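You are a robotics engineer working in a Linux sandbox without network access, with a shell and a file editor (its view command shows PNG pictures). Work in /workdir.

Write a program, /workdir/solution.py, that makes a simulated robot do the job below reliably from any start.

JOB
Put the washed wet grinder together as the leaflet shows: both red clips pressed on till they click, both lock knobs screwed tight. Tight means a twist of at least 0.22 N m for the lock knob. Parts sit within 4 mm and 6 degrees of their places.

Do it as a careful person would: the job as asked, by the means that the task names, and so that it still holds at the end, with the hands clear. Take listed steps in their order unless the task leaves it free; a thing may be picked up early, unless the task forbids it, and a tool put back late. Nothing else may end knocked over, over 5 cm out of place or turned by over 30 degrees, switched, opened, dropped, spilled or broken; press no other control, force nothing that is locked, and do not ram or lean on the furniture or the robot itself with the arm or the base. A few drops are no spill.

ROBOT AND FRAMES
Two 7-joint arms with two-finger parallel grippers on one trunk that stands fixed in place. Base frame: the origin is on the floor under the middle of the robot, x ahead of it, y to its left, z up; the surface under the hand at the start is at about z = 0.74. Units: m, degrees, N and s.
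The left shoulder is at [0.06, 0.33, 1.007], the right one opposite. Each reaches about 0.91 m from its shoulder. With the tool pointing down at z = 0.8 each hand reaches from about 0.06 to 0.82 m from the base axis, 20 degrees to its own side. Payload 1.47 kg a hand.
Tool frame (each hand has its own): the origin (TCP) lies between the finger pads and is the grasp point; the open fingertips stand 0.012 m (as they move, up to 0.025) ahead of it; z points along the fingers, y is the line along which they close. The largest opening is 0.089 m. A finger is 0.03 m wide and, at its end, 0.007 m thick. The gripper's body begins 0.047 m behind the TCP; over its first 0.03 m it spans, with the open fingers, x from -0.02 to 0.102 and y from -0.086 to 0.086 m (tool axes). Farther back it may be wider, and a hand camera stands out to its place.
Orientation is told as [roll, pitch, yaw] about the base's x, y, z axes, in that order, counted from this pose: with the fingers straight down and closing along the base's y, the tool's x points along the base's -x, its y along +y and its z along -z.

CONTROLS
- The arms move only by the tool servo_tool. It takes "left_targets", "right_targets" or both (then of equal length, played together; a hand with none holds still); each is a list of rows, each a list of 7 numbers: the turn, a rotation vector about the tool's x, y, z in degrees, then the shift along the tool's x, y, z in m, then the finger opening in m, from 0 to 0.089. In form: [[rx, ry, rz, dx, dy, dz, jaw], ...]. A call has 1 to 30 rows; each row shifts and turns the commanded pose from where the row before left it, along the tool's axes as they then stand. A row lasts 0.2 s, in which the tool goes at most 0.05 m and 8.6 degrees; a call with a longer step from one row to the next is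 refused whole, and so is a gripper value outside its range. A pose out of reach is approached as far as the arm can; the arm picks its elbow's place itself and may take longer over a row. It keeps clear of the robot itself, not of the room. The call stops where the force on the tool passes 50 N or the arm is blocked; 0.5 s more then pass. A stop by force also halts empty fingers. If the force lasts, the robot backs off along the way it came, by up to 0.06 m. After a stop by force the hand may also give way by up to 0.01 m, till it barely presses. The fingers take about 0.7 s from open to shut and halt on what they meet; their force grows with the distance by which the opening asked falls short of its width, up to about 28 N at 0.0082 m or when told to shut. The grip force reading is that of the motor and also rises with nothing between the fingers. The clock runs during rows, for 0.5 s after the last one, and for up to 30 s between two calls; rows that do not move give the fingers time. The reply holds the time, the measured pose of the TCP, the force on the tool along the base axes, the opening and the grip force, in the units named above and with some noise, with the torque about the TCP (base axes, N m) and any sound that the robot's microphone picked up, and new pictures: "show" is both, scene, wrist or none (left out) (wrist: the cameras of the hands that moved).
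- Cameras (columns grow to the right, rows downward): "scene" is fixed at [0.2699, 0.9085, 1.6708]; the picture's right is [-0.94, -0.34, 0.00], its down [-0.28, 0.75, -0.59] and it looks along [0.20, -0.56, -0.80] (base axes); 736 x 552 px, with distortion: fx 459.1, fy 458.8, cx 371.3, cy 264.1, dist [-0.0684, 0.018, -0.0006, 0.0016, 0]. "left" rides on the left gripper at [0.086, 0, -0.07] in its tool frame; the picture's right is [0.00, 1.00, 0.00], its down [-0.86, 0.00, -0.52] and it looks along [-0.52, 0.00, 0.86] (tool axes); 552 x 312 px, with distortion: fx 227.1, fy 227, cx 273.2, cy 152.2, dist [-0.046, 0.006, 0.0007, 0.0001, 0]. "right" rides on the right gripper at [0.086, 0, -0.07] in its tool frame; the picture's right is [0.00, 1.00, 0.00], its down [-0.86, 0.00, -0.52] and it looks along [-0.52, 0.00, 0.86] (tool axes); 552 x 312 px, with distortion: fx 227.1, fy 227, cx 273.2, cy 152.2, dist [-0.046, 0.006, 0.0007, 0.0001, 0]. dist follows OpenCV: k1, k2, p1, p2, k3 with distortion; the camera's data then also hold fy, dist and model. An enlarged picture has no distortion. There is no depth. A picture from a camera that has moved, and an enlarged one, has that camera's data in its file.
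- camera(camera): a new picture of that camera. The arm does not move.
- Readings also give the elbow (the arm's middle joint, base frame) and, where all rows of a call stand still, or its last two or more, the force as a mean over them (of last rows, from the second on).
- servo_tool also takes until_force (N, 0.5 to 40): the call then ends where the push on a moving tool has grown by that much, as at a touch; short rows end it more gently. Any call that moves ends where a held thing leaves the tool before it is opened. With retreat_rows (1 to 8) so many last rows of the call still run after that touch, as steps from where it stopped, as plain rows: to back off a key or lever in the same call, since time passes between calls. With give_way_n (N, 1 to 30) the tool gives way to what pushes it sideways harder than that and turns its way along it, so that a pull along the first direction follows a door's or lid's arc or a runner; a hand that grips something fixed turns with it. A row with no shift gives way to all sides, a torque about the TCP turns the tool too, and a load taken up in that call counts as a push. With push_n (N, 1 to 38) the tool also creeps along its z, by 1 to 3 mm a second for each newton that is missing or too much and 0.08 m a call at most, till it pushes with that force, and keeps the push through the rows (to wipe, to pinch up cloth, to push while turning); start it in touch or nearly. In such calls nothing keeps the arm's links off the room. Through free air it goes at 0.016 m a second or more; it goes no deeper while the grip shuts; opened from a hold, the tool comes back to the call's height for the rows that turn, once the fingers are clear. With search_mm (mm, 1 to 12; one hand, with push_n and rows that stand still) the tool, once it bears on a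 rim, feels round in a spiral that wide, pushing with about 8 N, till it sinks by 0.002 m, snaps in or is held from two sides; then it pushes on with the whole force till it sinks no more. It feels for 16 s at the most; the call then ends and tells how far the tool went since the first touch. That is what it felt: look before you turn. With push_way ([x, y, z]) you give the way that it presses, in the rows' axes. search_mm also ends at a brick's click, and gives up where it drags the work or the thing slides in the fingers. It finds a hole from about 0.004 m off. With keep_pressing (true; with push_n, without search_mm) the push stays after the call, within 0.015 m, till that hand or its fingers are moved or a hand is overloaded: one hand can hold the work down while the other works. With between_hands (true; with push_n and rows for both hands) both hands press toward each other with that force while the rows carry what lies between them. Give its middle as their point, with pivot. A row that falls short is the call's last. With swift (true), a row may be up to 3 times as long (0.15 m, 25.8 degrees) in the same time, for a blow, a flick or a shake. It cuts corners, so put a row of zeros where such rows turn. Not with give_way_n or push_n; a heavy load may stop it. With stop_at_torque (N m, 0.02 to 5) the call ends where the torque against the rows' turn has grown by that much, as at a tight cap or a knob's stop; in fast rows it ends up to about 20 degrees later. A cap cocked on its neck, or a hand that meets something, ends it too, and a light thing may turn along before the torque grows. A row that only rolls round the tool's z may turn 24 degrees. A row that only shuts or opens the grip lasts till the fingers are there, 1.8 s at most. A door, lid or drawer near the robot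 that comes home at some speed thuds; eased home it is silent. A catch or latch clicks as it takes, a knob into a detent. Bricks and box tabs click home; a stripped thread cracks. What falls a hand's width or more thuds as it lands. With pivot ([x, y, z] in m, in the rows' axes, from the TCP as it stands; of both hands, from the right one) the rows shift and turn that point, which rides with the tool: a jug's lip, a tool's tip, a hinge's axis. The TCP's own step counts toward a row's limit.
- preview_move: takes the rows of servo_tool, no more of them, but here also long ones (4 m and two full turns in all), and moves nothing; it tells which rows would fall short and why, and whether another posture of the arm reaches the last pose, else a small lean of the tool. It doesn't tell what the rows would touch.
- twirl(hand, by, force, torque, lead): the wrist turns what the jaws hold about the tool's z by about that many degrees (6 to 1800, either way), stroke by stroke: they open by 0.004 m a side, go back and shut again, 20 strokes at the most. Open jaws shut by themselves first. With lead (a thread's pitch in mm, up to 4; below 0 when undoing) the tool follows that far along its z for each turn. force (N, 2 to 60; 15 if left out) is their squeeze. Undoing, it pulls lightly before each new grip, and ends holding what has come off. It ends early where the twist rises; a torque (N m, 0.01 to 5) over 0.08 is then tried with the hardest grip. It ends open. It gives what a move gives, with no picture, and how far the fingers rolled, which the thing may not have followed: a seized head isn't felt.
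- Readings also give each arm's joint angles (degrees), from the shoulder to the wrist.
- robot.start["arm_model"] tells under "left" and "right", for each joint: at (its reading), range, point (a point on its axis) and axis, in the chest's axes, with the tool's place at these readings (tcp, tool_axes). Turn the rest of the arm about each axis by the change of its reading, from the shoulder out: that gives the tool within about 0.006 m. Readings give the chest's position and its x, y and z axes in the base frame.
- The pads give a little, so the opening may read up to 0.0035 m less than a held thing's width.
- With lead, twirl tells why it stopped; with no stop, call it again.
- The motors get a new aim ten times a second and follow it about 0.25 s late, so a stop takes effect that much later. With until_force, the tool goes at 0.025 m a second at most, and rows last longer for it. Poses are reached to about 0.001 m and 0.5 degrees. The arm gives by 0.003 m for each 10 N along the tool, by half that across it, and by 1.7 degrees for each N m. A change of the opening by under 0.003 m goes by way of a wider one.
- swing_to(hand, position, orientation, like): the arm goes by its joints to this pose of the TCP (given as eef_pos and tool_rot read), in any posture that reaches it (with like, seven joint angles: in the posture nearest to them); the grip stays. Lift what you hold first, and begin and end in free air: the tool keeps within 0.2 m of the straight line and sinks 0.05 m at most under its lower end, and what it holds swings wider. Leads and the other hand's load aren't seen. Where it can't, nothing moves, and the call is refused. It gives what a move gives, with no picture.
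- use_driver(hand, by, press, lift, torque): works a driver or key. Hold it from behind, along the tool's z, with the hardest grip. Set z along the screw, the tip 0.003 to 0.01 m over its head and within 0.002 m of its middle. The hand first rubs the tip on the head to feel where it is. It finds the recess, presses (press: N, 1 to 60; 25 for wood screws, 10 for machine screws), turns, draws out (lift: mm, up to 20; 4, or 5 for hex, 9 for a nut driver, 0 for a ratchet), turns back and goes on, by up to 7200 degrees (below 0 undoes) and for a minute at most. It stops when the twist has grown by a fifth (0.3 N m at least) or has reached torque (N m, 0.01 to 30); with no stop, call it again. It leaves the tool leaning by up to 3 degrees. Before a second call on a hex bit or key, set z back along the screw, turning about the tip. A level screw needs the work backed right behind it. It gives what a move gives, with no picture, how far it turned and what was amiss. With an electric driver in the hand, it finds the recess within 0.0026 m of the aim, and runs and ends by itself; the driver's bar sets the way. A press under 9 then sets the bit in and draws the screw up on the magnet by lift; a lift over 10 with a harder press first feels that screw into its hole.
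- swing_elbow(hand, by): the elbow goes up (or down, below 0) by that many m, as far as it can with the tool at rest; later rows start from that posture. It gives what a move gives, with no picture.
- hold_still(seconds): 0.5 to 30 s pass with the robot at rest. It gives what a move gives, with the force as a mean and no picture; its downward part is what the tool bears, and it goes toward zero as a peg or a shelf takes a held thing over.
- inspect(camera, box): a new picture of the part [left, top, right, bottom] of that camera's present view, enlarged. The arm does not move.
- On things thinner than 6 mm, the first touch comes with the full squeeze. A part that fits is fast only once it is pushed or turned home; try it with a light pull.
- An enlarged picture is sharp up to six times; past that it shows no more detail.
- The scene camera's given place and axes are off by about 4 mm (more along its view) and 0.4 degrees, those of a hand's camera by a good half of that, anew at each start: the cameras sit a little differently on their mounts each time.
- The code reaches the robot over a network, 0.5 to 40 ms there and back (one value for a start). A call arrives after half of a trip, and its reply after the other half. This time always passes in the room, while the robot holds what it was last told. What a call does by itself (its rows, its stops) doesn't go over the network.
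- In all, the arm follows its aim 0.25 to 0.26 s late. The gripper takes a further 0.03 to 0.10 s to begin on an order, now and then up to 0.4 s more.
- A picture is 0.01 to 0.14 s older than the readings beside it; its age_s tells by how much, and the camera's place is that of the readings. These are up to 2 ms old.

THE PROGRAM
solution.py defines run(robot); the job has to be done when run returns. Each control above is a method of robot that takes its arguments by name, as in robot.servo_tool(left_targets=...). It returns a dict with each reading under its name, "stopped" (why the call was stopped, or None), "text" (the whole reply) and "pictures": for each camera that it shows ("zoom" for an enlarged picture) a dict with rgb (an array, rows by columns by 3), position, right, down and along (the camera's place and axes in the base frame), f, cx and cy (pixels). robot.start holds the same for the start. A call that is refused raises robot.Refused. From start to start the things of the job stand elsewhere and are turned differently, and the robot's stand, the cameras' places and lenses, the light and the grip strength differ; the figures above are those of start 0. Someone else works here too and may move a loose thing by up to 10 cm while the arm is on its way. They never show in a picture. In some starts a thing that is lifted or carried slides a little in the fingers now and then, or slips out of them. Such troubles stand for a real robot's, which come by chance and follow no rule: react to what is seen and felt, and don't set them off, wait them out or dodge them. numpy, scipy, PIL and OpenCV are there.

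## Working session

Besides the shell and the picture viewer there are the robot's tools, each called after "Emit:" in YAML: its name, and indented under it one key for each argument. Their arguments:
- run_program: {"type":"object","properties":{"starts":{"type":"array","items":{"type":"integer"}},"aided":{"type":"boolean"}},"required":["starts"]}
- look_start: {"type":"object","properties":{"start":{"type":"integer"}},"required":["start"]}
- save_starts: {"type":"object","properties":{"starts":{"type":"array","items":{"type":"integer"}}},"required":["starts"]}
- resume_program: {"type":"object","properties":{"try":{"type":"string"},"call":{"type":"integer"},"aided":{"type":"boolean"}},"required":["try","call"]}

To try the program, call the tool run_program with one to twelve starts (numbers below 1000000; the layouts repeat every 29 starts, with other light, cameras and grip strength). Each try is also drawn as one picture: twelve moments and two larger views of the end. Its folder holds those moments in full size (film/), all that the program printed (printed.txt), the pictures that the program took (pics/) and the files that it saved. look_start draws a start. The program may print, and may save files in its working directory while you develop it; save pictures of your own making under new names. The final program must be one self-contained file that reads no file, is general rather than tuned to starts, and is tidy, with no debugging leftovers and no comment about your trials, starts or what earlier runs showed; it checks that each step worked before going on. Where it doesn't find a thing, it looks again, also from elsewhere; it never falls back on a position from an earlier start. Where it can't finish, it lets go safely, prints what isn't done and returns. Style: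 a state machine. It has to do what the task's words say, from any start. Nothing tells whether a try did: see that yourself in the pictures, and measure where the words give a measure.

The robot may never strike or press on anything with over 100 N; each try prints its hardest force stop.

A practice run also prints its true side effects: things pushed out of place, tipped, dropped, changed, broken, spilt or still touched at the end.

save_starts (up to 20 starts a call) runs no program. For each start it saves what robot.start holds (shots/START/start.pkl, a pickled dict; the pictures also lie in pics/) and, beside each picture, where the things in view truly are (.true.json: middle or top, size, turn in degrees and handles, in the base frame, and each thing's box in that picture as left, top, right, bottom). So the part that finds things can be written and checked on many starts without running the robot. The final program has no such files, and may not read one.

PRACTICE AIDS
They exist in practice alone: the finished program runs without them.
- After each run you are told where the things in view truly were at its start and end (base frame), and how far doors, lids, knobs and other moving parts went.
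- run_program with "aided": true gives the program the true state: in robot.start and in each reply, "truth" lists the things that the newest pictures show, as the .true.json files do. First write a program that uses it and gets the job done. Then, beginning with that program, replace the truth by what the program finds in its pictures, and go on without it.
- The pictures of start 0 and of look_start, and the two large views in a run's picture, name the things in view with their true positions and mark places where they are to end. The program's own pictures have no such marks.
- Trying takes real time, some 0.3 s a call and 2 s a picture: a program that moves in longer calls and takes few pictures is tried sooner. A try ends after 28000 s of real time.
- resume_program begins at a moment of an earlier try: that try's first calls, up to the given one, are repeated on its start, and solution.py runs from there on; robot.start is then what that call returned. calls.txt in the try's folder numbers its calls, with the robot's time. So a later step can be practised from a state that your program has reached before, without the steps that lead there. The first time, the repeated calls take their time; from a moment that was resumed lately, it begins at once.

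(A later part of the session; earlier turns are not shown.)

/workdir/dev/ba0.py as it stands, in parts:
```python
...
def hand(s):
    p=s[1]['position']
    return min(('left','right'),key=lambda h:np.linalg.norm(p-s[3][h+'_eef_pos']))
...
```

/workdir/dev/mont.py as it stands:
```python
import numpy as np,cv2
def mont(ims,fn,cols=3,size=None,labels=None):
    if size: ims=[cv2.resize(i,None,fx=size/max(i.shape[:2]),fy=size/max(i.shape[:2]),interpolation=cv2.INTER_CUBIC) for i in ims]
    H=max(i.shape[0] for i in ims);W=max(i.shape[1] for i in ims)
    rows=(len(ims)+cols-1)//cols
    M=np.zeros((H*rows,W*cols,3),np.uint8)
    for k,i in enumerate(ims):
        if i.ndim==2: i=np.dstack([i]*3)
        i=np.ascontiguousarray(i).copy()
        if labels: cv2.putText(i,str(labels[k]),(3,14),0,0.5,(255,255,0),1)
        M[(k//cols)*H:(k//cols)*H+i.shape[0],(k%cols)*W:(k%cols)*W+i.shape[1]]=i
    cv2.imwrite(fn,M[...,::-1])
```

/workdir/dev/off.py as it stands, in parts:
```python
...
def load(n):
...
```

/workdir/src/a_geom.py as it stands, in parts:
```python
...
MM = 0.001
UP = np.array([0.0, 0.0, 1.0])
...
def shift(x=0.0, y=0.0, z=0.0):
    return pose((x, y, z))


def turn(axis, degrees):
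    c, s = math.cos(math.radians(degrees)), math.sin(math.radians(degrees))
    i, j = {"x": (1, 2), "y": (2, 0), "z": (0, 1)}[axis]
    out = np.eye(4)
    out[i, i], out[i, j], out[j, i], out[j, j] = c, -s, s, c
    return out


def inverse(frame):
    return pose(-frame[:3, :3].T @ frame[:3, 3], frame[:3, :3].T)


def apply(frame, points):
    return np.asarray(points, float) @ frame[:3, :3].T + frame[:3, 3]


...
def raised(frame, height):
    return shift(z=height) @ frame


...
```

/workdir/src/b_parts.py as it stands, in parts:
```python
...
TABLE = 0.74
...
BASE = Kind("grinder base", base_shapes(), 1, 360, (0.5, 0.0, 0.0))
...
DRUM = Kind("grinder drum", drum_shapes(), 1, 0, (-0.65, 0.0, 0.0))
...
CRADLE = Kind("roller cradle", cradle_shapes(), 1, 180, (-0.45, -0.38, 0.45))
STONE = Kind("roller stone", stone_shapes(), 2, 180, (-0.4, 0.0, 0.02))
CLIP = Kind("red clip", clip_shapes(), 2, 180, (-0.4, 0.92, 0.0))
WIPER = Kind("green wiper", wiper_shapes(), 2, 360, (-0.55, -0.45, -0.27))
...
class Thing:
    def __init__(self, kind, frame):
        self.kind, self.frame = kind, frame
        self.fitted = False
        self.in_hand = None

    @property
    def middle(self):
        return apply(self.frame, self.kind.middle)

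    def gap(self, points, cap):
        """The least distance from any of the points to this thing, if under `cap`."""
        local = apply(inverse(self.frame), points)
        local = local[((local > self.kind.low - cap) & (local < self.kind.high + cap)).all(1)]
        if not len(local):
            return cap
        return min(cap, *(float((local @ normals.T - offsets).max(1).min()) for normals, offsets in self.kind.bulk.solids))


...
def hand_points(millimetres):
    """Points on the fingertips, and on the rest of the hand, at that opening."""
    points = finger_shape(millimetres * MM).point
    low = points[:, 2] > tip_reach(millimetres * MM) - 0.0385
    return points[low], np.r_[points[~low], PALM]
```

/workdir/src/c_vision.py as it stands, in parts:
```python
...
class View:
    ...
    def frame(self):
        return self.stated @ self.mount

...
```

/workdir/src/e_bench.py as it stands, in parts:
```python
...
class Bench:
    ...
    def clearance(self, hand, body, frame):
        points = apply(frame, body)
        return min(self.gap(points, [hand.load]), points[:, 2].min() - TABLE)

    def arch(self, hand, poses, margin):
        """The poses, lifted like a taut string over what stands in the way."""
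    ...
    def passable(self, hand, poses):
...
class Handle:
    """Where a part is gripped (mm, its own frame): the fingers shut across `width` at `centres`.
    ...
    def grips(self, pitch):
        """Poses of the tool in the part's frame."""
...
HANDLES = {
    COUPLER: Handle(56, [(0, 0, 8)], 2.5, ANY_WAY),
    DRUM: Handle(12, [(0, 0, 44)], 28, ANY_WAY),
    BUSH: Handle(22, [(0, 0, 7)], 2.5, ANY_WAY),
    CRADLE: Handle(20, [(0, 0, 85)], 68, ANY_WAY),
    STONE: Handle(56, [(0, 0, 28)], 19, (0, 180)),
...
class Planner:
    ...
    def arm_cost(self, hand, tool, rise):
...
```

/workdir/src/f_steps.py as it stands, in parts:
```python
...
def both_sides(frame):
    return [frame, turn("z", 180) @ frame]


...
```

```bash
cd /workdir; cat src/e_bench.py src/f_steps.py dev/off.py dev/plan_test.py
```

```text
# ---------------------------------------------------------------- room to move

LINK_RADIUS = 0.06
SIDE_ROOM = 0.565


class Bench:
    """What stands on the worktop, and the ways round it."""

    def __init__(self, rig):
        self.rig = rig
        self.things = [Thing(PEDESTAL, shift(*hand.shoulder[:2], TABLE)) for hand in rig.hands]

    def all(self, kind):
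        return [thing for thing in self.things if thing.kind is kind]

    def one(self, kind):
        return self.all(kind)[0]

    def screens(self, *skip):
        return [(thing.kind.bulk, thing.frame) for thing in self.things if thing not in skip]

    def gap(self, points, skip=(), cap=0.04):
        """The least distance from the points to any thing, or to the side of the work space."""
        low, high = points.min(0), points.max(0)
        side = min([-SIDE_ROOM] + [thing.middle[1] - 0.15 for thing in self.things])
        gaps = [cap, low[1] - side]
        for thing in self.things:
            middle, size = thing.middle, np.linalg.norm(thing.kind.high - thing.kind.middle) + cap
            if thing not in skip and (low < middle + size).all() and (high > middle - size).all():
                gaps.append(thing.gap(points, cap))
        return min(gaps)

    def arm_fits(self, hand, joints, other_joints):
        """Whether the arm's links keep off the things and the other arm."""
        links = hand.links(joints)
        apart = np.linalg.norm(hand.outline(joints)[:, None] - self.rig.other(hand).outline(other_joints), axis=2)
        skip = self.all(PEDESTAL) + [hand.load]
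        return (apart.min() > 2 * LINK_RADIUS + 0.02 and links[:, 0].min() > -0.2
                and self.gap(links, skip, 0.1) > LINK_RADIUS)

    def body(self, hand):
        """Points on the hand and on what it holds, in the tool's frame."""
        parts = list(hand_points(round(hand.width / MM)))
        if hand.load:
            parts.append(apply(hand.load.in_hand, hand.load.kind.bulk.point))
        return np.concatenate(parts)

    def clearance(self, hand, body, frame):
        points = apply(frame, body)
        return min(self.gap(points, [hand.load]), points[:, 2].min() - TABLE)

    def arch(self, hand, poses, margin):
        """The poses, lifted like a taut string over what stands in the way."""
        body = self.body(hand)
        ends = [self.clearance(hand, body, frame) - MM for frame in (poses[0], poses[-1])]
        heights = []
        for count, frame in enumerate(poses):
            wanted = min(margin, ends[0] + 0.006 * count, ends[1] + 0.006 * (len(poses) - 1 - count))
            lift = next((lift for lift in np.arange(0, 0.4, 0.012)
                         if self.clearance(hand, body, raised(frame, lift)) >= wanted), None)
            if lift is None:
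                return None
            heights.append(frame[2, 3] + lift)
        lifted = [height > frame[2, 3] for height, frame in zip(heights, poses)]
        heights = [max([heights[i]] + [heights[k] for k in (i - 1, i + 1) if 0 <= k < len(poses) and lifted[k]])
                   for i in range(len(poses))]
        for i, k in itertools.combinations(range(len(poses)), 2):
            heights[i:k + 1] = np.maximum(heights[i:k + 1], np.linspace(heights[i], heights[k], k + 1 - i))
        return [raised(frame, height - frame[2, 3]) for height, frame in zip(heights, poses)] + [poses[-1]]

    def passable(self, hand, poses):
        joints, other_joints = hand.joints, self.rig.other(hand).joints
        for count, frame in enumerate(poses):
            joints = hand.solve(frame, joints)
            if joints is None or abs(joints[6]) > max(math.radians(171), abs(hand.joints[6])):
                return False
            if count > 1 and not self.arm_fits(hand, joints, other_joints):
                return False
        return True

    def route(self, hand, goal):
        """A clear way for the hand to the goal, or None."""
        goal_joints = hand.posture(goal)
        if goal_joints is None:
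            return None
        for margin, bulge in itertools.product((0.03, 0.014), (0.0, -0.08, 0.07, -0.16)):
            poses = self.arch(hand, hand.sweep(goal, goal_joints, bulge), margin)
            if poses and self.passable(hand, poses):
                return poses
        return None

    def travel(self, hand, goal):
        """Take the hand to the goal; tells whether there was a way."""
        if distance(hand.tool, goal) < 2 * MM and angle_between(hand.tool, goal) < 1:
            return True
        hand.raise_elbow()
        poses = self.route(hand, goal)
        if poses:
            hand.go(poses, 0.035 if hand.load else 0.048, 7.0 if hand.load else 8.4)
        return bool(poses)

    def make_way(self, hand):
        """Park the hand that isn't about to work."""
        other = self.rig.other(hand)
        if not self.travel(other, other.park):
            raise Halted(f"the {other.side} hand has no way to its resting place")


# ---------------------------------------------------------------- grips

class Handle:
    """Where a part is gripped (mm, its own frame): the fingers shut across `width` at `centres`.

    They reach down to `lowest`; `yaws` are the ways the tool may face."""

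    def __init__(self, width, centres, lowest, yaws):
        self.width, self.centres, self.lowest, self.yaws = width * MM, np.array(centres) * MM, lowest * MM, yaws

    def grips(self, pitch):
        """Poses of the tool in the part's frame."""
        grips = []
        for centre, yaw in itertools.product(self.centres, self.yaws):
            frame = tool_pose(centre, yaw, pitch)
            corners = apply(frame, [[x, 0, tip_reach(self.width)] for x in (-0.015, 0.015)])
            grips.append(frame @ shift(z=(corners[:, 2].min() - self.lowest) / -frame[2, 2]))
        return grips


ANY_WAY = range(0, 360, 15)
HANDLES = {
    COUPLER: Handle(56, [(0, 0, 8)], 2.5, ANY_WAY),
    DRUM: Handle(12, [(0, 0, 44)], 28, ANY_WAY),
    BUSH: Handle(22, [(0, 0, 7)], 2.5, ANY_WAY),
    CRADLE: Handle(20, [(0, 0, 85)], 68, ANY_WAY),
    STONE: Handle(56, [(0, 0, 28)], 19, (0, 180)),
    CLIP: Handle(27, [(-4.5, 0, 10), (4.5, 0, 10)], 3.5, (0, 180)),
    WIPER: Handle(17.6, [(0, -3, 33)], 20, (90, 270)),
    LID: Handle(39, [(0, 0, 18)], 12, ANY_WAY),
    ARM: Handle(40, [(105, 0, 7), (80, 0, 7)], 2.5, (0, 180)),
    KNOB: Handle(32, [(0, 0, 14)], 6, ANY_WAY),
}
PITCHES = ((0,), (12, -12), (24, -24), (34, -34))
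IMPOSSIBLE = math.inf


class Move:
    """One part taken by one hand from where it lies to a target pose."""

    def __init__(self, cost, hand, thing, grip, opening, target):
        self.cost, self.hand, self.thing, self.grip, self.opening, self.target = cost, hand, thing, grip, opening, target


class Planner:
    """Chooses hands, grips and places."""

    def __init__(self, bench):
        self.bench, self.rig = bench, bench.rig
        self.parked = {hand: hand.posture(hand.park) for hand in self.rig.hands}

    def arm_cost(self, hand, tool, rise):
        cost = 0.0
        for frame in (tool, raised(tool, rise)):
            joints = hand.posture(frame)
            if joints is None or not self.bench.arm_fits(hand, joints, self.parked[self.rig.other(hand)]):
                return IMPOSSIBLE
            degrees = np.abs(np.degrees(joints))
            cost = max(cost, (max(0, degrees[6] - 120) / 30) ** 2 + (max(0, degrees[3] - 158) / 12) ** 2
                       + (max(0, 58 - degrees[3]) / 14) ** 2 + (max(0, degrees[4] - 50) / 30) ** 2)
        return cost

    def hand_cost(self, tool, openings, thing, frame):
        """The cost of how near the hand comes to things, with `thing` standing at `frame`."""
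        tips, rest = (apply(tool, np.concatenate(points))
                      for points in zip(*(hand_points(round(opening / MM)) for opening in openings)))
        tips, rest = (np.r_[points, points + 0.018 * UP] for points in (tips, rest))
        tip_gap = self.bench.gap(tips, [thing], 0.012)
        rest_gap = min(self.bench.gap(rest, [thing], 0.02), Thing(thing.kind, frame).gap(apply(tool, PALM), 0.02),
                       rest[:, 2].min() - TABLE)
        if tip_gap < 1.2 * MM or rest_gap < 3.5 * MM or tips[:, 2].min() < TABLE + 1.5 * MM:
            return IMPOSSIBLE
        return (max(0, 0.01 - tip_gap) / 0.005) ** 2 + (max(0, 0.016 - rest_gap) / 0.007) ** 2

    def pick_cost(self, hand, thing, grip):
        """The cost of taking the thing with this grip, and the best opening."""
        tool, width = thing.frame @ grip, HANDLES[thing.kind].width
        cost = self.arm_cost(hand, tool, 0.06)
        if cost == IMPOSSIBLE:
            return cost, None
        return min((cost + extra + self.hand_cost(tool, (width, width + spare), thing, thing.frame), width + spare)
                   for spare, extra in ((0.018, 0.0), (0.009, 0.6)))

    def put_cost(self, hand, thing, grip, target, rise):
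        tool, width = target @ grip, HANDLES[thing.kind].width
        cost = self.arm_cost(hand, tool, rise)
        return cost if cost == IMPOSSIBLE else cost + self.hand_cost(tool, (width, width + RELEASE), thing, target)

    def best_move(self, hands, thing, targets, rise, pitches=PITCHES):
        """The best way to take the thing to any of the target poses, or None."""
        best = Move(IMPOSSIBLE, *[None] * 5)
        for tier, group in enumerate(pitches):
            for hand, pitch in itertools.product(hands, group):
                start = 0.8 * tier + 0.5 * (hand is self.rig.right)
                if start >= best.cost:
                    continue
                picks = [(*self.pick_cost(hand, thing, grip), grip) for grip in HANDLES[thing.kind].grips(pitch)]
                puts = {}
                for cost, opening, grip in sorted(picks, key=lambda pick: pick[0]):
                    for target in targets:
                        if start + cost < best.cost:
                            key = tuple(np.round(target @ grip, 3).flat)
                            if key not in puts:
                                puts[key] = self.put_cost(hand, thing, grip, target, rise)
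                            total = start + cost + puts[key] + angle_between(thing.frame, target) / 600
                            if total < best.cost:
                                best = Move(total, hand, thing, grip, opening, target)
        return best if best.hand else None

    def free_spots(self, thing):
        """Places among the parts with room round them, those in easy reach of both hands first."""
        spots = self.bench.area[np.linalg.norm(self.bench.area - thing.middle * [1, 1, 0] - TABLE * UP, axis=1) > 0.0]
        ring = np.c_[circle(thing.kind.radius, count=12), np.full(12, 0.005)]
        ring = np.r_[ring, ring * [0.5, 0.5, 1], [[0, 0, 0.005]]]
        ranked = []
        for spot in spots:
            room = self.bench.gap(spot + ring, [thing], 0.07)
            strain = sum((np.linalg.norm((spot - hand.shoulder)[:2]) - 0.48) ** 2 for hand in self.rig.hands)
            if room > 0.02:
                ranked.append((30 * strain + 20 * (0.07 - room), spot))
        kept = []
        for _, spot in sorted(ranked, key=lambda item: item[0]):
            if all(np.linalg.norm(spot - other) > 0.05 for other in kept):
                kept.append(spot)
        return kept

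    def relay(self, thing, targets, rise, pitches):
        """A move to a free spot from which the thing can be taken on to a target, or None."""
        kind, origin, best = thing.kind, thing.frame, None
        angles = range(0, kind.period, 45) if kind.period > 90 else [heading(origin)]
        for spot in self.free_spots(thing)[:8]:
            for staged in turned(kind, spot, angles):
                thing.frame = staged
                onward = self.best_move(self.rig.hands, thing, targets, rise, pitches[:2])
                thing.frame = origin
                if onward and (best is None or onward.cost < best.cost):
                    move = self.best_move(self.rig.hands, thing, alike(kind, staged), 0.05)
                    if move and (best is None or move.cost + onward.cost < best.cost):
                        best, best.cost = move, move.cost + onward.cost
            if best:
                return best
        return None


RELEASE = 0.008


def alike(kind, frame):
    """The poses in which a part looks the same."""
    return [frame @ turn("z", angle) for angle in range(0, 360, kind.period or 15)]


# ---------------------------------------------------------------- the leaflet's steps

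class Step:
    """A part's seat: `seats` are poses in the frame of the `support`; it slides on over the last `entry` mm."""

    def __init__(self, kind, support, seats, entry, pitches=PITCHES):
        self.kind, self.support, self.seats, self.entry, self.pitches = kind, support, seats, entry * MM, pitches


def at(x, y, z):
    return shift(x * MM, y * MM, z * MM)


def both_sides(frame):
    return [frame, turn("z", 180) @ frame]


STEPS = (
    Step(COUPLER, BASE, [at(0, 0, 84.5)], 14),
    Step(DRUM, BASE, [at(0, 0, 86)], 15),
    Step(BUSH, DRUM, [at(0, 0, 24)], 36),
    Step(CRADLE, DRUM, [at(0, 0, 31)], 24),
    Step(STONE, CRADLE, both_sides(at(49, 0, -7)), 44),
    Step(CLIP, CRADLE, both_sides(at(79.25, 0, 46)), 16),
    Step(WIPER, CRADLE, both_sides(at(0, 60, 7.4)), 27),
    Step(LID, DRUM, [at(0, 0, 106)], 43),
    Step(ARM, BASE, [at(0, 0, TOWER_TOP)], 26),
    Step(KNOB, BASE, [at(STUD_X, y, 235) for y in (-STUD_Y, STUD_Y)], 13, PITCHES[:1]),
)
import sys,glob,pickle,time; sys.path.insert(0,'/workdir/dev')
for f in sorted(glob.glob('/workdir/src/[a-y]_*.py')): exec(compile(open(f).read(),f,'exec'))
from mont import mont
np.set_printoptions(suppress=True,linewidth=200)
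class Fake:
    def __init__(s,n): s.start=pickle.load(open(f'/workdir/shots/{n}/start.pkl','rb'))
KINDS={k.name:k for k in (BASE,LEAFLET,COUPLER,DRUM,BUSH,CRADLE,STONE,CLIP,WIPER,LID,ARM,KNOB)}
def truth_frame(t):
    off={'grinder base':(0.047,0),'green wiper':(0.005,0.012),'lock arm':(0.0875,0),'leaflet':(0,0.0965)}.get(t['name'],(0,0))
    return shift(*t['centre'][:2],TABLE)@turn('z',t['yaw'])@shift(-off[0],-off[1])
def load(n):
    d=glob.glob(f'/workdir/runs/01[123]_start{n}/z.pkl')[0]
    S,T,log=pickle.load(open(d,'rb'))
    mounts={'left':np.eye(4),'right':np.eye(4)};V=[]
    for tag,side,pic,tool,w in S:
        v=View(pic,mounts[side]);v.tool=tool;v.screens=[(finger_shape(w,1.2),tool)];v.tag=tag;v.side=side;V.append(v)
    things=[Thing(KINDS[t['name']],truth_frame(t)) for t in T]
    if n==9: things=[t for t in things if not(t.kind is CRADLE and t.frame[0,3]>0.28)]
    return V,things,log
def draw(v,items,scale=1,screens=(),gamma=0.8):
    im=cv2.resize(v.rgb,None,fx=scale,fy=scale,interpolation=cv2.INTER_CUBIC)
    im=np.clip((im/255.)**gamma*255,0,255).astype(np.uint8)
    for shape,frame in items:
        m=Match(v,shape,frame,screens)
        for p in m.pixels: cv2.circle(im,tuple(np.round(((p+0.5)*scale-0.5)*16).astype(int).tolist()),10,(0,255,0),-1,cv2.LINE_AA,4)
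    return im
def load_cal(n):
    V,things,log=load(n);M=pickle.load(open('/workdir/dev/mounts.pkl','rb'))[n]
    for v in V:
        if v.side=='left': v.mount[:]=M[0]
        elif n not in (9,10,12): v.mount[:]=M[1]
    return [v for v in V if v.tag=='survey'],things
exec(open('/workdir/dev/off.py').read())
def area(bench):
    from scipy.spatial import Delaunay
    P=np.array([t.middle[:2] for t in bench.things if t.kind not in (PEDESTAL,LEAFLET)])
    G=(grid(0.9,0.02).reshape(-1,3)+[0.5,0,TABLE]);return G[Delaunay(P).find_simplex(G[:,:2])>=0]
for n in map(int,sys.argv[1].split(',')):
    V,things,log=load(n);rig=Rig(Fake(n));bench=Bench(rig);bench.things+=things;bench.area=area(bench);pl=Planner(bench)
    out=[];T0=time.time()
    for step in STEPS:
        seats=list(step.seats)
        while seats:
            t0=time.time()
            sup=bench.one(step.support).frame
            if step.kind is CRADLE: sup=pose(sup[:3,3],bench.one(BASE).frame[:3,:3])@turn('z',90)
            targets=[f for s in seats for f in alike(step.kind,sup@s)]
            th=[t for t in bench.all(step.kind) if not t.fitted][0]
            mv=pl.best_move(rig.hands,th,targets,step.entry+0.02,step.pitches);txt=''
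            if mv is None or mv.cost>8:
                r=pl.relay(th,targets,step.entry+0.02,step.pitches)
                if r and (mv is None or r.cost+3<mv.cost):
                    th.frame=r.target;txt=f'RELAY({r.hand.side[0]},{r.cost:.1f},{th.middle[:2].round(2)})';mv=pl.best_move(rig.hands,th,targets,step.entry+0.02,step.pitches)
            if mv is None: out.append(f'{step.kind.name.split()[1]} FAIL');th.frame=targets[0]
            else:
                th.frame=mv.target;out.append(f'{step.kind.name.split()[1]} {txt}{mv.hand.side[0]} {mv.cost:.1f} p{math.degrees(math.acos(min(1,-mv.grip[2,2]))):.0f}')
            th.fitted=True;seats.pop(int(np.argmin([distance(sup@s,th.frame) for s in seats])))
    print(n,round(time.time()-T0),'s:',' | '.join(out),flush=True)
```

```bash
cd /workdir; ls pics | head -80; ls runs/002_start0 runs/002_start0/pics | head -40; ls runs/00[3-9]_start0/pics | wc -l
```

```text
a.png
b.png
c.png
leaf.png
m.png
runs/002_start0:
calls.txt
film
film.png
pics
printed.txt
solution.py

runs/002_start0/pics:
000_left.json
000_left.png
000_right.json
000_right.png
000_scene.json
000_scene.png
001_zoom.json
001_zoom.png
002_zoom.json
002_zoom.png
003_zoom.json
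003_zoom.png
004_zoom.json
004_zoom.png
491
```

View /workdir/start0/pics/000_scene.png

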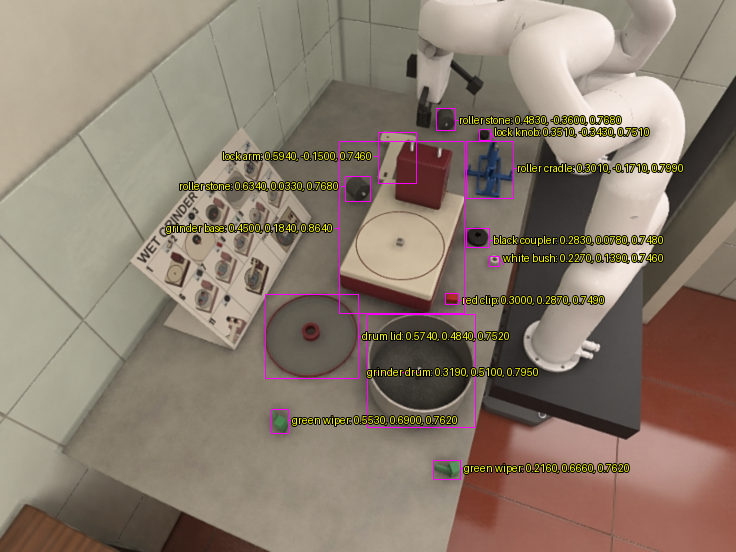

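View /workdir/pics/leaf.png

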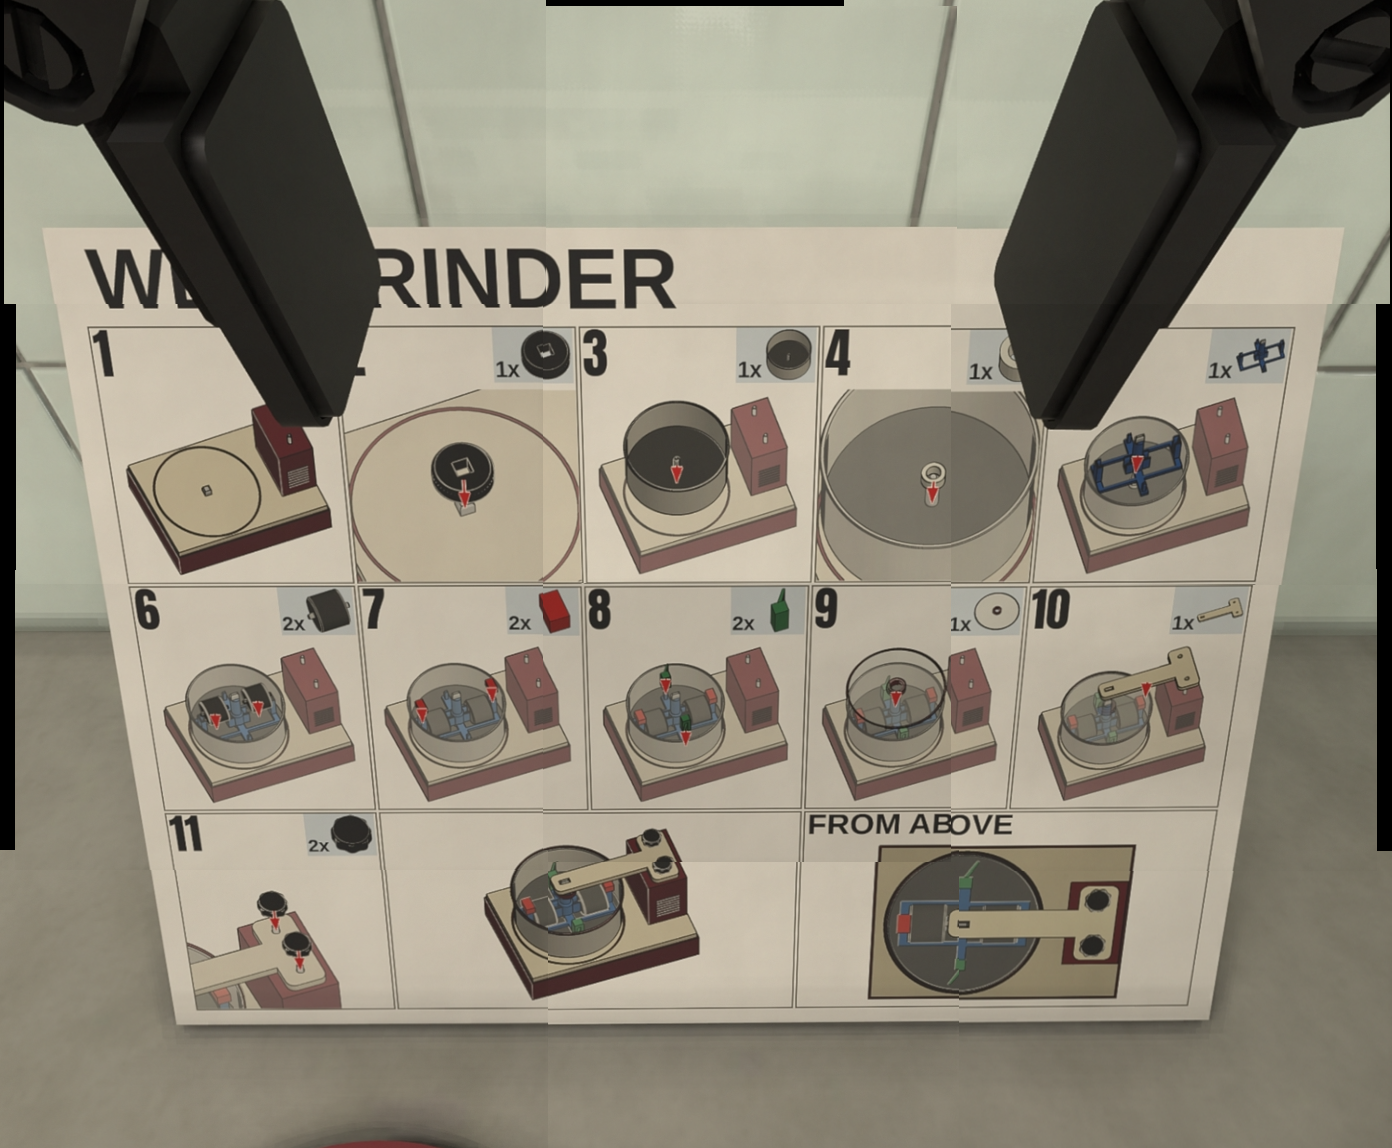

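```bash
cd /workdir; export OMP_NUM_THREADS=1 OPENBLAS_NUM_THREADS=1; sed -i "s/@turn('z',90)$//" dev/plan_test.py; cat > dev/gaps.py <<'E'
exec(open('/workdir/dev/off.py').read())
B=shift(0.5,0.22,TABLE)@turn('z',-90)
base=Thing(BASE,B);drum=Thing(DRUM,B@at(0,0,86));cr=Thing(CRADLE,drum.frame@at(0,0,31))
placed=[base,drum,cr]
def report(kind,seat,pitches=(0,8,-8,12,-12,18,-18,24,-24,34,-34)):
    tg=cr.frame@seat;H=HANDLES[kind]
    for p in pitches:
        out=[]
        for g in H.grips(p):
            tool=tg@g
            tips,rest=(apply(tool,np.concatenate(q)) for q in zip(*(hand_points(round(o/MM)) for o in (H.width,H.width+RELEASE))))
            out.append('x%+.0f '%(inverse(cr.frame)@tool)[0,0]+' '.join(f'{t.kind.name.split()[1][:2]} {t.gap(tips,0.02)/MM:.0f}/{t.gap(rest,0.02)/MM:.0f}' for t in placed[1:]))
        print(kind.name,p,' | '.join(out))
report(STONE,at(49,0,-7))
placed+=[Thing(STONE,cr.frame@s) for s in both_sides(at(49,0,-7))][:1]
report(CLIP,at(79.25,0,46))
report(WIPER,at(0,60,7.4))
E
python dev/gaps.py
```

```text
roller stone 0 x-1 dr 19/3 cr 5/7 | x+1 dr 19/3 cr 5/-2
roller stone 8 x-1 dr 19/-0 cr 5/6 | x+1 dr 19/9 cr 5/-5
roller stone -8 x-1 dr 19/9 cr 5/-5 | x+1 dr 19/-0 cr 5/6
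roller stone 12 x-1 dr 19/-1 cr 5/8 | x+1 dr 19/10 cr 5/-6
roller stone -12 x-1 dr 19/10 cr 5/-10 | x+1 dr 19/-1 cr 5/10
roller stone 18 x-1 dr 16/-1 cr 5/11 | x+1 dr 19/13 cr 5/-7
roller stone -18 x-1 dr 19/12 cr 5/-8 | x+1 dr 16/-1 cr 5/11
roller stone 24 x-1 dr 13/-0 cr 5/11 | x+1 dr 19/16 cr 5/-6
roller stone -24 x-1 dr 19/5 cr 5/-6 | x+1 dr 13/-1 cr 5/17
roller stone 34 x-1 dr 9/-1 cr 5/19 | x+1 dr 19/19 cr 5/-5
roller stone -34 x-1 dr 19/-1 cr 5/-6 | x+1 dr 9/-1 cr 5/20
red clip 0 x-1 dr 6/10 cr 3/20 st 3/20 | x+1 dr 6/10 cr 3/20 st 3/20 | x-1 dr -1/10 cr 3/20 st 3/20 | x+1 dr -1/10 cr 3/20 st 3/20
red clip 8 x-1 dr 3/9 cr 3/20 st 5/20 | x+1 dr 6/13 cr 3/20 st 3/20 | x-1 dr -1/9 cr 3/20 st 6/20 | x+1 dr -1/12 cr 3/20 st 3/20
red clip -8 x-1 dr 6/13 cr 3/18 st 3/20 | x+1 dr 3/9 cr 3/20 st 5/20 | x-1 dr -1/12 cr 3/14 st 3/20 | x+1 dr -1/9 cr 3/20 st 6/20
red clip 12 x-1 dr 1/9 cr 3/20 st 5/20 | x+1 dr 6/15 cr 3/20 st 4/20 | x-1 dr -1/9 cr 3/20 st 7/20 | x+1 dr -1/13 cr 3/20 st 4/20
red clip -12 x-1 dr 6/15 cr 3/18 st 4/20 | x+1 dr 1/9 cr 3/20 st 5/20 | x-1 dr -1/13 cr 3/14 st 4/20 | x+1 dr -1/9 cr 3/20 st 7/20
red clip 18 x-1 dr -0/8 cr 3/20 st 6/20 | x+1 dr 7/17 cr 3/20 st 4/20 | x-1 dr -1/8 cr 3/20 st 9/20 | x+1 dr -1/15 cr 3/20 st 4/20
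red clip -18 x-1 dr 7/17 cr 3/15 st 4/20 | x+1 dr -0/8 cr 3/20 st 6/20 | x-1 dr -1/15 cr 3/12 st 4/20 | x+1 dr -1/8 cr 3/20 st 9/20
red clip 24 x-1 dr -1/7 cr 3/20 st 8/20 | x+1 dr 8/20 cr 3/12 st 4/20 | x-1 dr -1/8 cr 3/20 st 10/20 | x+1 dr -0/17 cr 3/12 st 4/20
red clip -24 x-1 dr 8/20 cr 3/9 st 4/20 | x+1 dr -1/7 cr 3/20 st 8/20 | x-1 dr -0/17 cr 3/16 st 4/20 | x+1 dr -1/8 cr 3/20 st 10/20
red clip 34 x-1 dr -1/6 cr 3/20 st 9/20 | x+1 dr 11/20 cr 3/6 st 4/20 | x-1 dr -1/10 cr 3/20 st 12/20 | x+1 dr 2/20 cr 3/7 st 4/20
red clip -34 x-1 dr 11/19 cr 3/-1 st 4/20 | x+1 dr -1/6 cr 3/20 st 9/20 | x-1 dr 2/20 cr 3/5 st 4/20 | x+1 dr -1/10 cr 3/20 st 12/20
green wiper 0 x-0 dr 20/9 cr 5/13 st 14/20 | x+0 dr 20/9 cr 5/16 st 14/20
green wiper 8 x-0 dr 20/6 cr 5/18 st 14/20 | x+0 dr 20/13 cr 5/10 st 16/20
green wiper -8 x-0 dr 20/13 cr 5/6 st 16/20 | x+0 dr 20/6 cr 5/20 st 14/20
green wiper 12 x-0 dr 20/5 cr 5/20 st 14/20 | x+0 dr 20/16 cr 5/5 st 17/20
green wiper -12 x-0 dr 20/16 cr 5/4 st 17/20 | x+0 dr 20/5 cr 5/20 st 14/20
green wiper 18 x-0 dr 17/2 cr 5/20 st 14/20 | x+0 dr 20/18 cr 5/2 st 17/20
green wiper -18 x-0 dr 20/18 cr 5/-1 st 17/20 | x+0 dr 17/2 cr 5/20 st 14/20
green wiper 24 x-0 dr 15/-1 cr 5/20 st 16/20 | x+0 dr 20/20 cr 5/-3 st 16/20
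green wiper -24 x-0 dr 20/13 cr 5/-6 st 16/20 | x+0 dr 15/-1 cr 5/20 st 16/20
green wiper 34 x-0 dr 10/-1 cr 5/20 st 19/20 | x+0 dr 20/20 cr 5/-7 st 15/20
green wiper -34 x-0 dr 20/5 cr 5/-6 st 15/20 | x+0 dr 10/-1 cr 5/20 st 19/20
```

```bash
cd /workdir; cat dev/collect.py dev/det.py; cat runs/013_start9/calls.txt | head -30; python -c "
import json;print(json.load(open('shots/0/pics/000_scene.true.json')))" 2>/dev/null | head -c 1500; ls shots/0 shots/0/pics
```

```text
import pickle
def run(robot):
    rig=Rig(robot);S=[];log=[]
    truth={(t['name'],tuple(t['centre'])):t for t in robot.start['truth']}
    def mv(h,goal):
        q=h.posture(goal)
        if q is None: print('no ik',goal[:3,3]);return False
        st=h.follow(h.sweep(h.tool,h.joints,goal,q))
        if st or distance(goal,h.tool)>0.006: print(h.side,st,distance(goal,h.tool))
        log.append((h.side,h.joints,h.tool))
        return True
    def snap(h,tag,pts=None):
        h.wait(1);r=rig.call('camera',camera=h.side) if pts is None else None
        if r:
            for t in r['truth']: truth[(t['name'],tuple(t['centre']))]=t
            v=h.as_view(r['pictures'][h.side])
        else: v=h.close_up(pts)
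        if v: S.append((tag,h.side,dict(rgb=v.rgb,f=v.focal[0],fy=v.focal[1],cx=v.centre[0],cy=v.centre[1],dist=v.lens,position=v.stated[:3,3],right=v.stated[:3,0],down=v.stated[:3,1],along=v.stated[:3,2]),v.tool,h.width))
    L,R=rig.left,rig.right
    mv(L,tool_pose((0.35,0.35,1.1),180))
    for x,y in ((0.38,-0.25),(0.68,-0.15)):
        mv(R,R.aim(np.array([x,y,TABLE]),0.44,180,31));snap(R,'survey')
    def T(n): return [t for k,t in truth.items() if k[0]==n][0]
    c=np.array(T('roller cradle')['centre']);c[2]=0.79
    box=np.array(list(itertools.product((-1,1),repeat=3)))
    mv(R,R.aim(c,0.36,180,20))
    for yaw,pitch,d in ((180,25,0.22),(90,0,0.26),(270,10,0.3)):
        mv(R,R.aim(c,d,yaw,pitch));snap(R,'calR',c+box*[0.07,0.09,0.04])
    mv(R,tool_pose((0.25,-0.52,1.1),150))
    for x,y in ((0.36,0.18),(0.38,0.62),(0.66,0.62),(0.66,0.25)):
        mv(L,L.aim(np.array([x,y,TABLE]),0.44,180,31));snap(L,'survey')
    b=T('grinder base');B=shift(*b['centre'][:2],TABLE)@turn('z',b['yaw'])@shift(-0.047)
    ring=apply(B,np.c_[circle(110),np.full(48,84)]*MM)
    for yaw,pitch,d in ((180,31,0.30),(270,0,0.25),(180,0,0.2),(20,10,0.28)):
        if mv(L,L.aim(apply(B,[0,0,0.084]),d,yaw,pitch)):
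            snap(L,'calL',ring);snap(L,'calL',apply(B,[0,0,0.09])+box*0.012)
    for yaw,pitch,d in ((20,10,0.2),(180,20,0.2)):
        if mv(L,L.aim(apply(B,[0.172,0,0.235]),d,yaw,pitch)): snap(L,'calL',apply(B,[0.172,0,0.235]+box*[0.03,0.045,0.015]))
    pickle.dump((S,list(truth.values()),log),open('z.pkl','wb'))
exec(open('/workdir/dev/off.py').read())
import collections
out=[]
for n in map(int,sys.argv[1].split(',')):
    V,things=load_cal(n)
    for vi,v in enumerate(V):
        ax=v.frame[:3,2];c=v.eye+ax*(TABLE-v.eye[2])/ax[2]
        for kind in LARGE+SMALL:
            t0=time.time()
            order=LARGE+SMALL;scr=[(o.kind.bulk,o.frame) for o in things if order.index(o.kind)<order.index(kind)]
            if kind in LARGE: continue
            F=sightings(v,kind,c,0.42,scr)
            dt=time.time()-t0
            tr=[t for t in things if t.kind is kind]
            def good(s,t): return np.linalg.norm(apply(s.frame,kind.middle)-t.middle)<(0.02 if kind is LEAFLET else 0.008) and (not kind.period or abs(wrap(heading(s.frame)-heading(t.frame),kind.period))<14)
            for t in tr:
                sh=Match(v,kind.look,t.frame,scr).share
                g=[s for s in F if good(s,t)]
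                if np.abs(t.middle-c)[:2].max()<0.42 and sh>0.6: out.append(('T',n,vi,kind.name,sh,g[0].score if g else -1,g[0].quality if g else 0,g[0].misfit if g else 0,dt))
            for s in F:
                if not any(good(s,t) for t in tr):
                    near=min(things,key=lambda t:np.linalg.norm(t.middle-apply(s.frame,kind.middle)))
                    d=np.linalg.norm(near.middle-apply(s.frame,kind.middle))
                    out.append(('F',n,vi,kind.name,s.share,s.score,s.quality,s.misfit,near.kind.name if d<0.04 else str(apply(s.frame,kind.middle)[:2].round(2))))
pickle.dump(out,open(sys.argv[2],'wb'))
1 5.6 s servo_tool
2 11.2 s servo_tool
3 11.9 s servo_tool
4 11.9 s camera
5 14.2 s servo_tool
6 15.0 s servo_tool
7 15.0 s camera
8 17.6 s servo_tool
9 19.1 s servo_tool
10 19.8 s servo_tool
11 19.8 s inspect
12 23.2 s servo_tool
13 23.9 s servo_tool
14 23.9 s inspect
15 29.5 s servo_tool
16 30.2 s servo_tool
17 30.2 s inspect
18 34.2 s servo_tool
19 36.0 s servo_tool
20 36.7 s servo_tool
21 36.7 s camera
22 40.0 s servo_tool
23 40.7 s servo_tool
24 40.7 s camera
25 43.0 s servo_tool
26 43.8 s servo_tool
27 43.8 s camera
28 46.5 s servo_tool
29 47.2 s servo_tool
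30 47.3 s camera
{'time_s': 0.0, 'things': [{'name': 'black coupler', 'centre': [0.283, 0.078, 0.748], 'size': [0.056, 0.056, 0.016], 'yaw': -94.0, 'tilt': 0, 'foot_top_z': [0.74, 0.756], 'box': [466, 228, 489, 247]}, {'name': 'grinder drum', 'centre': [0.319, 0.51, 0.795], 'size': [0.204, 0.204, 0.11], 'yaw': -96.0, 'tilt': 0, 'foot_top_z': [0.74, 0.85], 'box': [367, 314, 475, 427]}, {'name': 'white bush', 'centre': [0.227, 0.139, 0.746], 'size': [0.022, 0.022, 0.012], 'yaw': -31.0, 'tilt': 0, 'foot_top_z': [0.74, 0.752], 'box': [489, 256, 499, 266]}, {'name': 'roller cradle', 'centre': [0.301, -0.171, 0.799], 'size': [0.17, 0.136, 0.118], 'yaw': -81.0, 'tilt': 0, 'foot_top_z': [0.74, 0.858], 'box': [466, 141, 513, 198]}, {'name': 'roller stone', 'centre': [0.634, 0.033, 0.768], 'size': [0.064, 0.056, 0.056], 'yaw': 146.0, 'tilt': 0, 'foot_top_z': [0.74, 0.796], 'box': [345, 176, 370, 201]}, {'name': 'green wiper', 'centre': [0.216, 0.666, 0.762], 'size': [0.026, 0.04, 0.044], 'yaw': -53.0, 'tilt': 0, 'foot_top_z': [0.74, 0.784], 'box': [433, 460, 460, 479]}, {'name': 'roller stone', 'centre': [0.483, -0.36, 0.768], 'size': [0.064, 0.056, 0.056], 'yaw': -71.0, 'tilt': 0, 'foot_top_z': [0.74, 0.796], 'box': [436, 108, 455, 130]}, {'name': 'green wiper', 'centre': [0.553, 0.69, 0.762], 'size': [0.026, 0.04, 0.044], 'yaw': -95.0, 'tilt': 0, 'foot_top_z': [0.74, 0.784], 'box': [271, 409, 288, 433]}, {'name': 'drum lid', 'centre': [0.574, 0.484, 0.752], 'size': [0.208, 0.208, 0.024], 'yaw': -179.shots/0:
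pics
start.pkl

shots/0/pics:
000_left.json
000_left.png
000_left.true.json
000_right.json
000_right.png
000_right.true.json
000_scene.json
000_scene.png
000_scene.true.json
```

```bash
cd /workdir; python - <<'E'
import re
p='src/e_bench.py';s=open(p).read()
old=s[s.index('    def clearance(self, hand, body, frame):'):s.index('    def passable(self')]
new='''    def arch(self, hand, poses, margin):
        """The poses, lifted like a taut string over what stands in the way, and over any loose part wherever it is."""
        body = self.body(hand)
        loose = [thing for thing in self.things if thing.kind in HANDLES and not thing.fitted and thing is not hand.load]
        floor = max([TABLE] + [thing.top for thing in loose]) + 0.015
        heights = []
        for frame in poses:
            points = apply(frame, body)
            least = max(0.0, floor - points[:, 2].min())
            lift = next((lift for lift in np.arange(least, 0.45, 0.012)
                         if self.gap(points + lift * UP, [hand.load]) >= margin), None)
            if lift is None:
                return None
            heights.append(frame[2, 3] + lift)
        lifted = [height > frame[2, 3] for height, frame in zip(heights, poses)]
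        heights = [max([heights[i]] + [heights[k] for k in (i - 1, i + 1) if 0 <= k < len(poses) and lifted[k]])
                   for i in range(len(poses))]
        for i, k in itertools.combinations(range(len(poses)), 2):
            heights[i:k + 1] = np.maximum(heights[i:k + 1], np.linspace(heights[i], heights[k], k + 1 - i))
        return [raised(frame, height - frame[2, 3]) for height, frame in zip(heights, poses)] + [poses[-1]]

'''
s=s.replace(old,new)
s=s.replace("STONE: Handle(56, [(0, 0, 28)], 19, (0, 180))","STONE: Handle(56, [(0, 0, 28)], 21.5, (0, 180))")
s=s.replace("CLIP: Handle(27, [(-4.5, 0, 10), (4.5, 0, 10)], 3.5, (0, 180))","CLIP: Handle(27, [(-3, 0, 10), (3, 0, 10)], 4.5, (0, 180))")
s=s.replace("cost = self.arm_cost(hand, tool, 0.06)","cost = self.arm_cost(hand, tool, 0.12)")
open(p,'w').write(s)
p='src/b_parts.py';s=open(p).read()
s=s.replace('''    def gap(self, points, cap):''','''    @property
    def top(self):
        return float(apply(self.frame, self.kind.box)[:, 2].max())

    def gap(self, points, cap):''')
open(p,'w').write(s)
E
export OMP_NUM_THREADS=1 OPENBLAS_NUM_THREADS=1; (python dev/plan_test.py 0,1,2,3,4,5,6 > /tmp/p1.txt 2>&1 &) ; timeout 560 python dev/plan_test.py 7,8,9,10,11,12,13,14; cat /tmp/p1.txt
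```

```text
7 18 s: coupler r 4.1 p24 | drum l 0.8 p12 | bush l 5.6 p24 | cradle l 0.0 p0 | stone r 5.0 p0 | stone l 3.0 p0 | clip l 9.9 p24 | clip r 3.3 p0 | wiper l 2.1 p0 | wiper l 2.3 p0 | lid l 0.3 p0 | arm l 0.0 p0 | knob l 0.7 p0 | knob r 1.2 p0
8 47 s: coupler l 2.1 p0 | drum l 0.8 p12 | bush l 4.5 p12 | cradle l 0.0 p0 | stone FAIL | stone l 3.0 p0 | clip l 2.9 p12 | clip l 10.1 p34 | wiper l 2.1 p0 | wiper l 4.5 p12 | lid l 1.1 p12 | arm r 3.0 p34 | knob RELAY(r,1.1,[0.4 0. ])l 0.6 p0 | knob RELAY(r,1.1,[0.4 0. ])l 0.6 p0
9 57 s: coupler l 4.2 p0 | drum l 0.8 p12 | bush r 4.8 p12 | cradle l 0.0 p0 | stone r 3.6 p0 | stone RELAY(l,5.4,[ 0.34 -0.08])l 3.0 p0 | clip r 3.2 p0 | clip FAIL | wiper l 2.1 p0 | wiper l 2.1 p0 | lid l 0.3 p0 | arm l 0.1 p0 | knob r 1.1 p0 | knob RELAY(l,1.9,[ 0.42 -0.08])r 1.1 p0
10 21 s: coupler r 2.5 p0 | drum l 0.8 p12 | bush r 4.8 p12 | cradle l 0.0 p0 | stone r 3.4 p0 | stone l 2.9 p0 | clip l 3.5 p12 | clip l 7.2 p24 | wiper l 2.1 p0 | wiper l 2.6 p0 | lid l 0.3 p0 | arm r 0.6 p0 | knob RELAY(l,1.9,[ 0.36 -0.08])r 1.1 p0 | knob r 1.1 p0
11 31 s: coupler l 2.9 p0 | drum l 0.8 p12 | bush l 4.3 p12 | cradle l 0.0 p0 | stone RELAY(l,3.7,[ 0.48 -0.12])l 2.9 p0 | stone r 3.8 p0 | clip l 2.6 p0 | clip l 4.6 p24 | wiper l 2.1 p0 | wiper l 2.1 p0 | lid l 1.1 p12 | arm r 0.8 p0 | knob r 1.1 p0 | knob l 0.6 p0
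12 65 s: coupler r 2.5 p0 | drum l 0.8 p12 | bush l 5.1 p12 | cradle l 0.0 p0 | stone FAIL | stone RELAY(r,4.0,[ 0.38 -0.14])l 3.0 p0 | clip r 3.2 p0 | clip l 3.3 p12 | wiper l 2.0 p0 | wiper l 2.1 p0 | lid l 0.6 p0 | arm r 0.9 p0 | knob r 1.1 p0 | knob RELAY(r,2.0,[0.3  0.04])l 0.7 p0
13 39 s: coupler l 2.8 p12 | drum l 0.8 p12 | bush l 4.1 p0 | cradle l 0.0 p0 | stone RELAY(r,3.5,[ 0.44 -0.04])l 2.9 p0 | stone RELAY(r,3.5,[ 0.44 -0.04])l 3.0 p0 | clip l 2.9 p12 | clip l 3.0 p12 | wiper l 2.2 p0 | wiper l 2.2 p0 | lid l 2.4 p34 | arm l 1.9 p24 | knob RELAY(r,1.1,[ 0.44 -0.02])l 0.6 p0 | knob RELAY(r,1.1,[ 0.44 -0.02])l 0.6 p0
14 92 s: coupler l 2.8 p12 | drum l 0.8 p12 | bush l 4.2 p0 | cradle l 0.0 p0 | stone RELAY(r,4.2,[ 0.42 -0.14])l 2.9 p0 | stone RELAY(r,3.6,[ 0.42 -0.14])l 3.0 p0 | clip l 2.7 p0 | clip FAIL | wiper l 2.0 p0 | wiper l 6.8 p12 | lid l 1.1 p12 | arm r 1.4 p12 | knob r 1.1 p0 | knob RELAY(r,3.3,[0.4 0. ])l 2.8 p0
0 60 s: coupler l 2.1 p0 | drum l 0.8 p12 | bush r 4.8 p12 | cradle l 0.0 p0 | stone r 3.5 p0 | stone RELAY(r,3.4,[ 0.3 -0.1])l 2.9 p0 | clip FAIL | clip l 2.8 p12 | wiper l 2.1 p0 | wiper l 2.6 p0 | lid l 0.3 p0 | arm r 0.5 p0 | knob r 1.5 p0 | knob l 0.6 p0
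1 38 s: coupler r 3.3 p12 | drum l 0.8 p12 | bush r 4.8 p12 | cradle l 0.0 p0 | stone l 3.0 p0 | stone RELAY(r,3.5,[ 0.42 -0.1 ])l 2.9 p0 | clip r 6.9 p24 | clip RELAY(r,7.2,[ 0.42 -0.08])l 3.0 p12 | wiper l 2.1 p0 | wiper l 2.0 p0 | lid l 0.3 p0 | arm r 0.7 p0 | knob l 0.6 p0 | knob r 1.3 p0
2 32 s: coupler r 3.3 p12 | drum l 0.8 p12 | bush l 4.1 p0 | cradle l 0.0 p0 | stone RELAY(l,3.7,[ 0.36 -0.14])l 2.9 p0 | stone r 3.4 p0 | clip r 4.4 p24 | clip l 2.6 p0 | wiper l 2.1 p0 | wiper l 3.0 p0 | lid l 0.3 p0 | arm r 0.8 p0 | knob r 1.1 p0 | knob r 1.1 p0
3 84 s: coupler l 2.2 p0 | drum l 0.8 p12 | bush l 4.1 p0 | cradle l 0.0 p0 | stone RELAY(r,3.7,[ 0.44 -0.1 ])l 3.0 p0 | stone RELAY(r,3.5,[ 0.44 -0.1 ])l 3.0 p0 | clip FAIL | clip l 2.6 p0 | wiper l 2.1 p0 | wiper l 2.2 p0 | lid l 0.3 p0 | arm r 2.2 p24 | knob r 1.1 p0 | knob r 2.4 p0
4 29 s: coupler r 3.3 p12 | drum l 0.8 p12 | bush l 5.7 p24 | cradle l 0.0 p0 | stone r 3.7 p0 | stone l 3.9 p0 | clip l 3.4 p0 | clip l 2.6 p0 | wiper l 2.1 p0 | wiper l 2.2 p0 | lid l 0.3 p0 | arm r 0.8 p0 | knob r 1.1 p0 | knob r 1.1 p0
5 110 s: coupler r 3.3 p12 | drum l 0.8 p12 | bush r 4.6 p0 | cradle l 0.0 p0 | stone r 3.7 p0 | stone FAIL | clip FAIL | clip l 4.4 p24 | wiper l 2.1 p0 | wiper l 2.8 p0 | lid l 0.3 p0 | arm r 0.6 p0 | knob r 1.2 p0 | knob r 1.2 p0
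```

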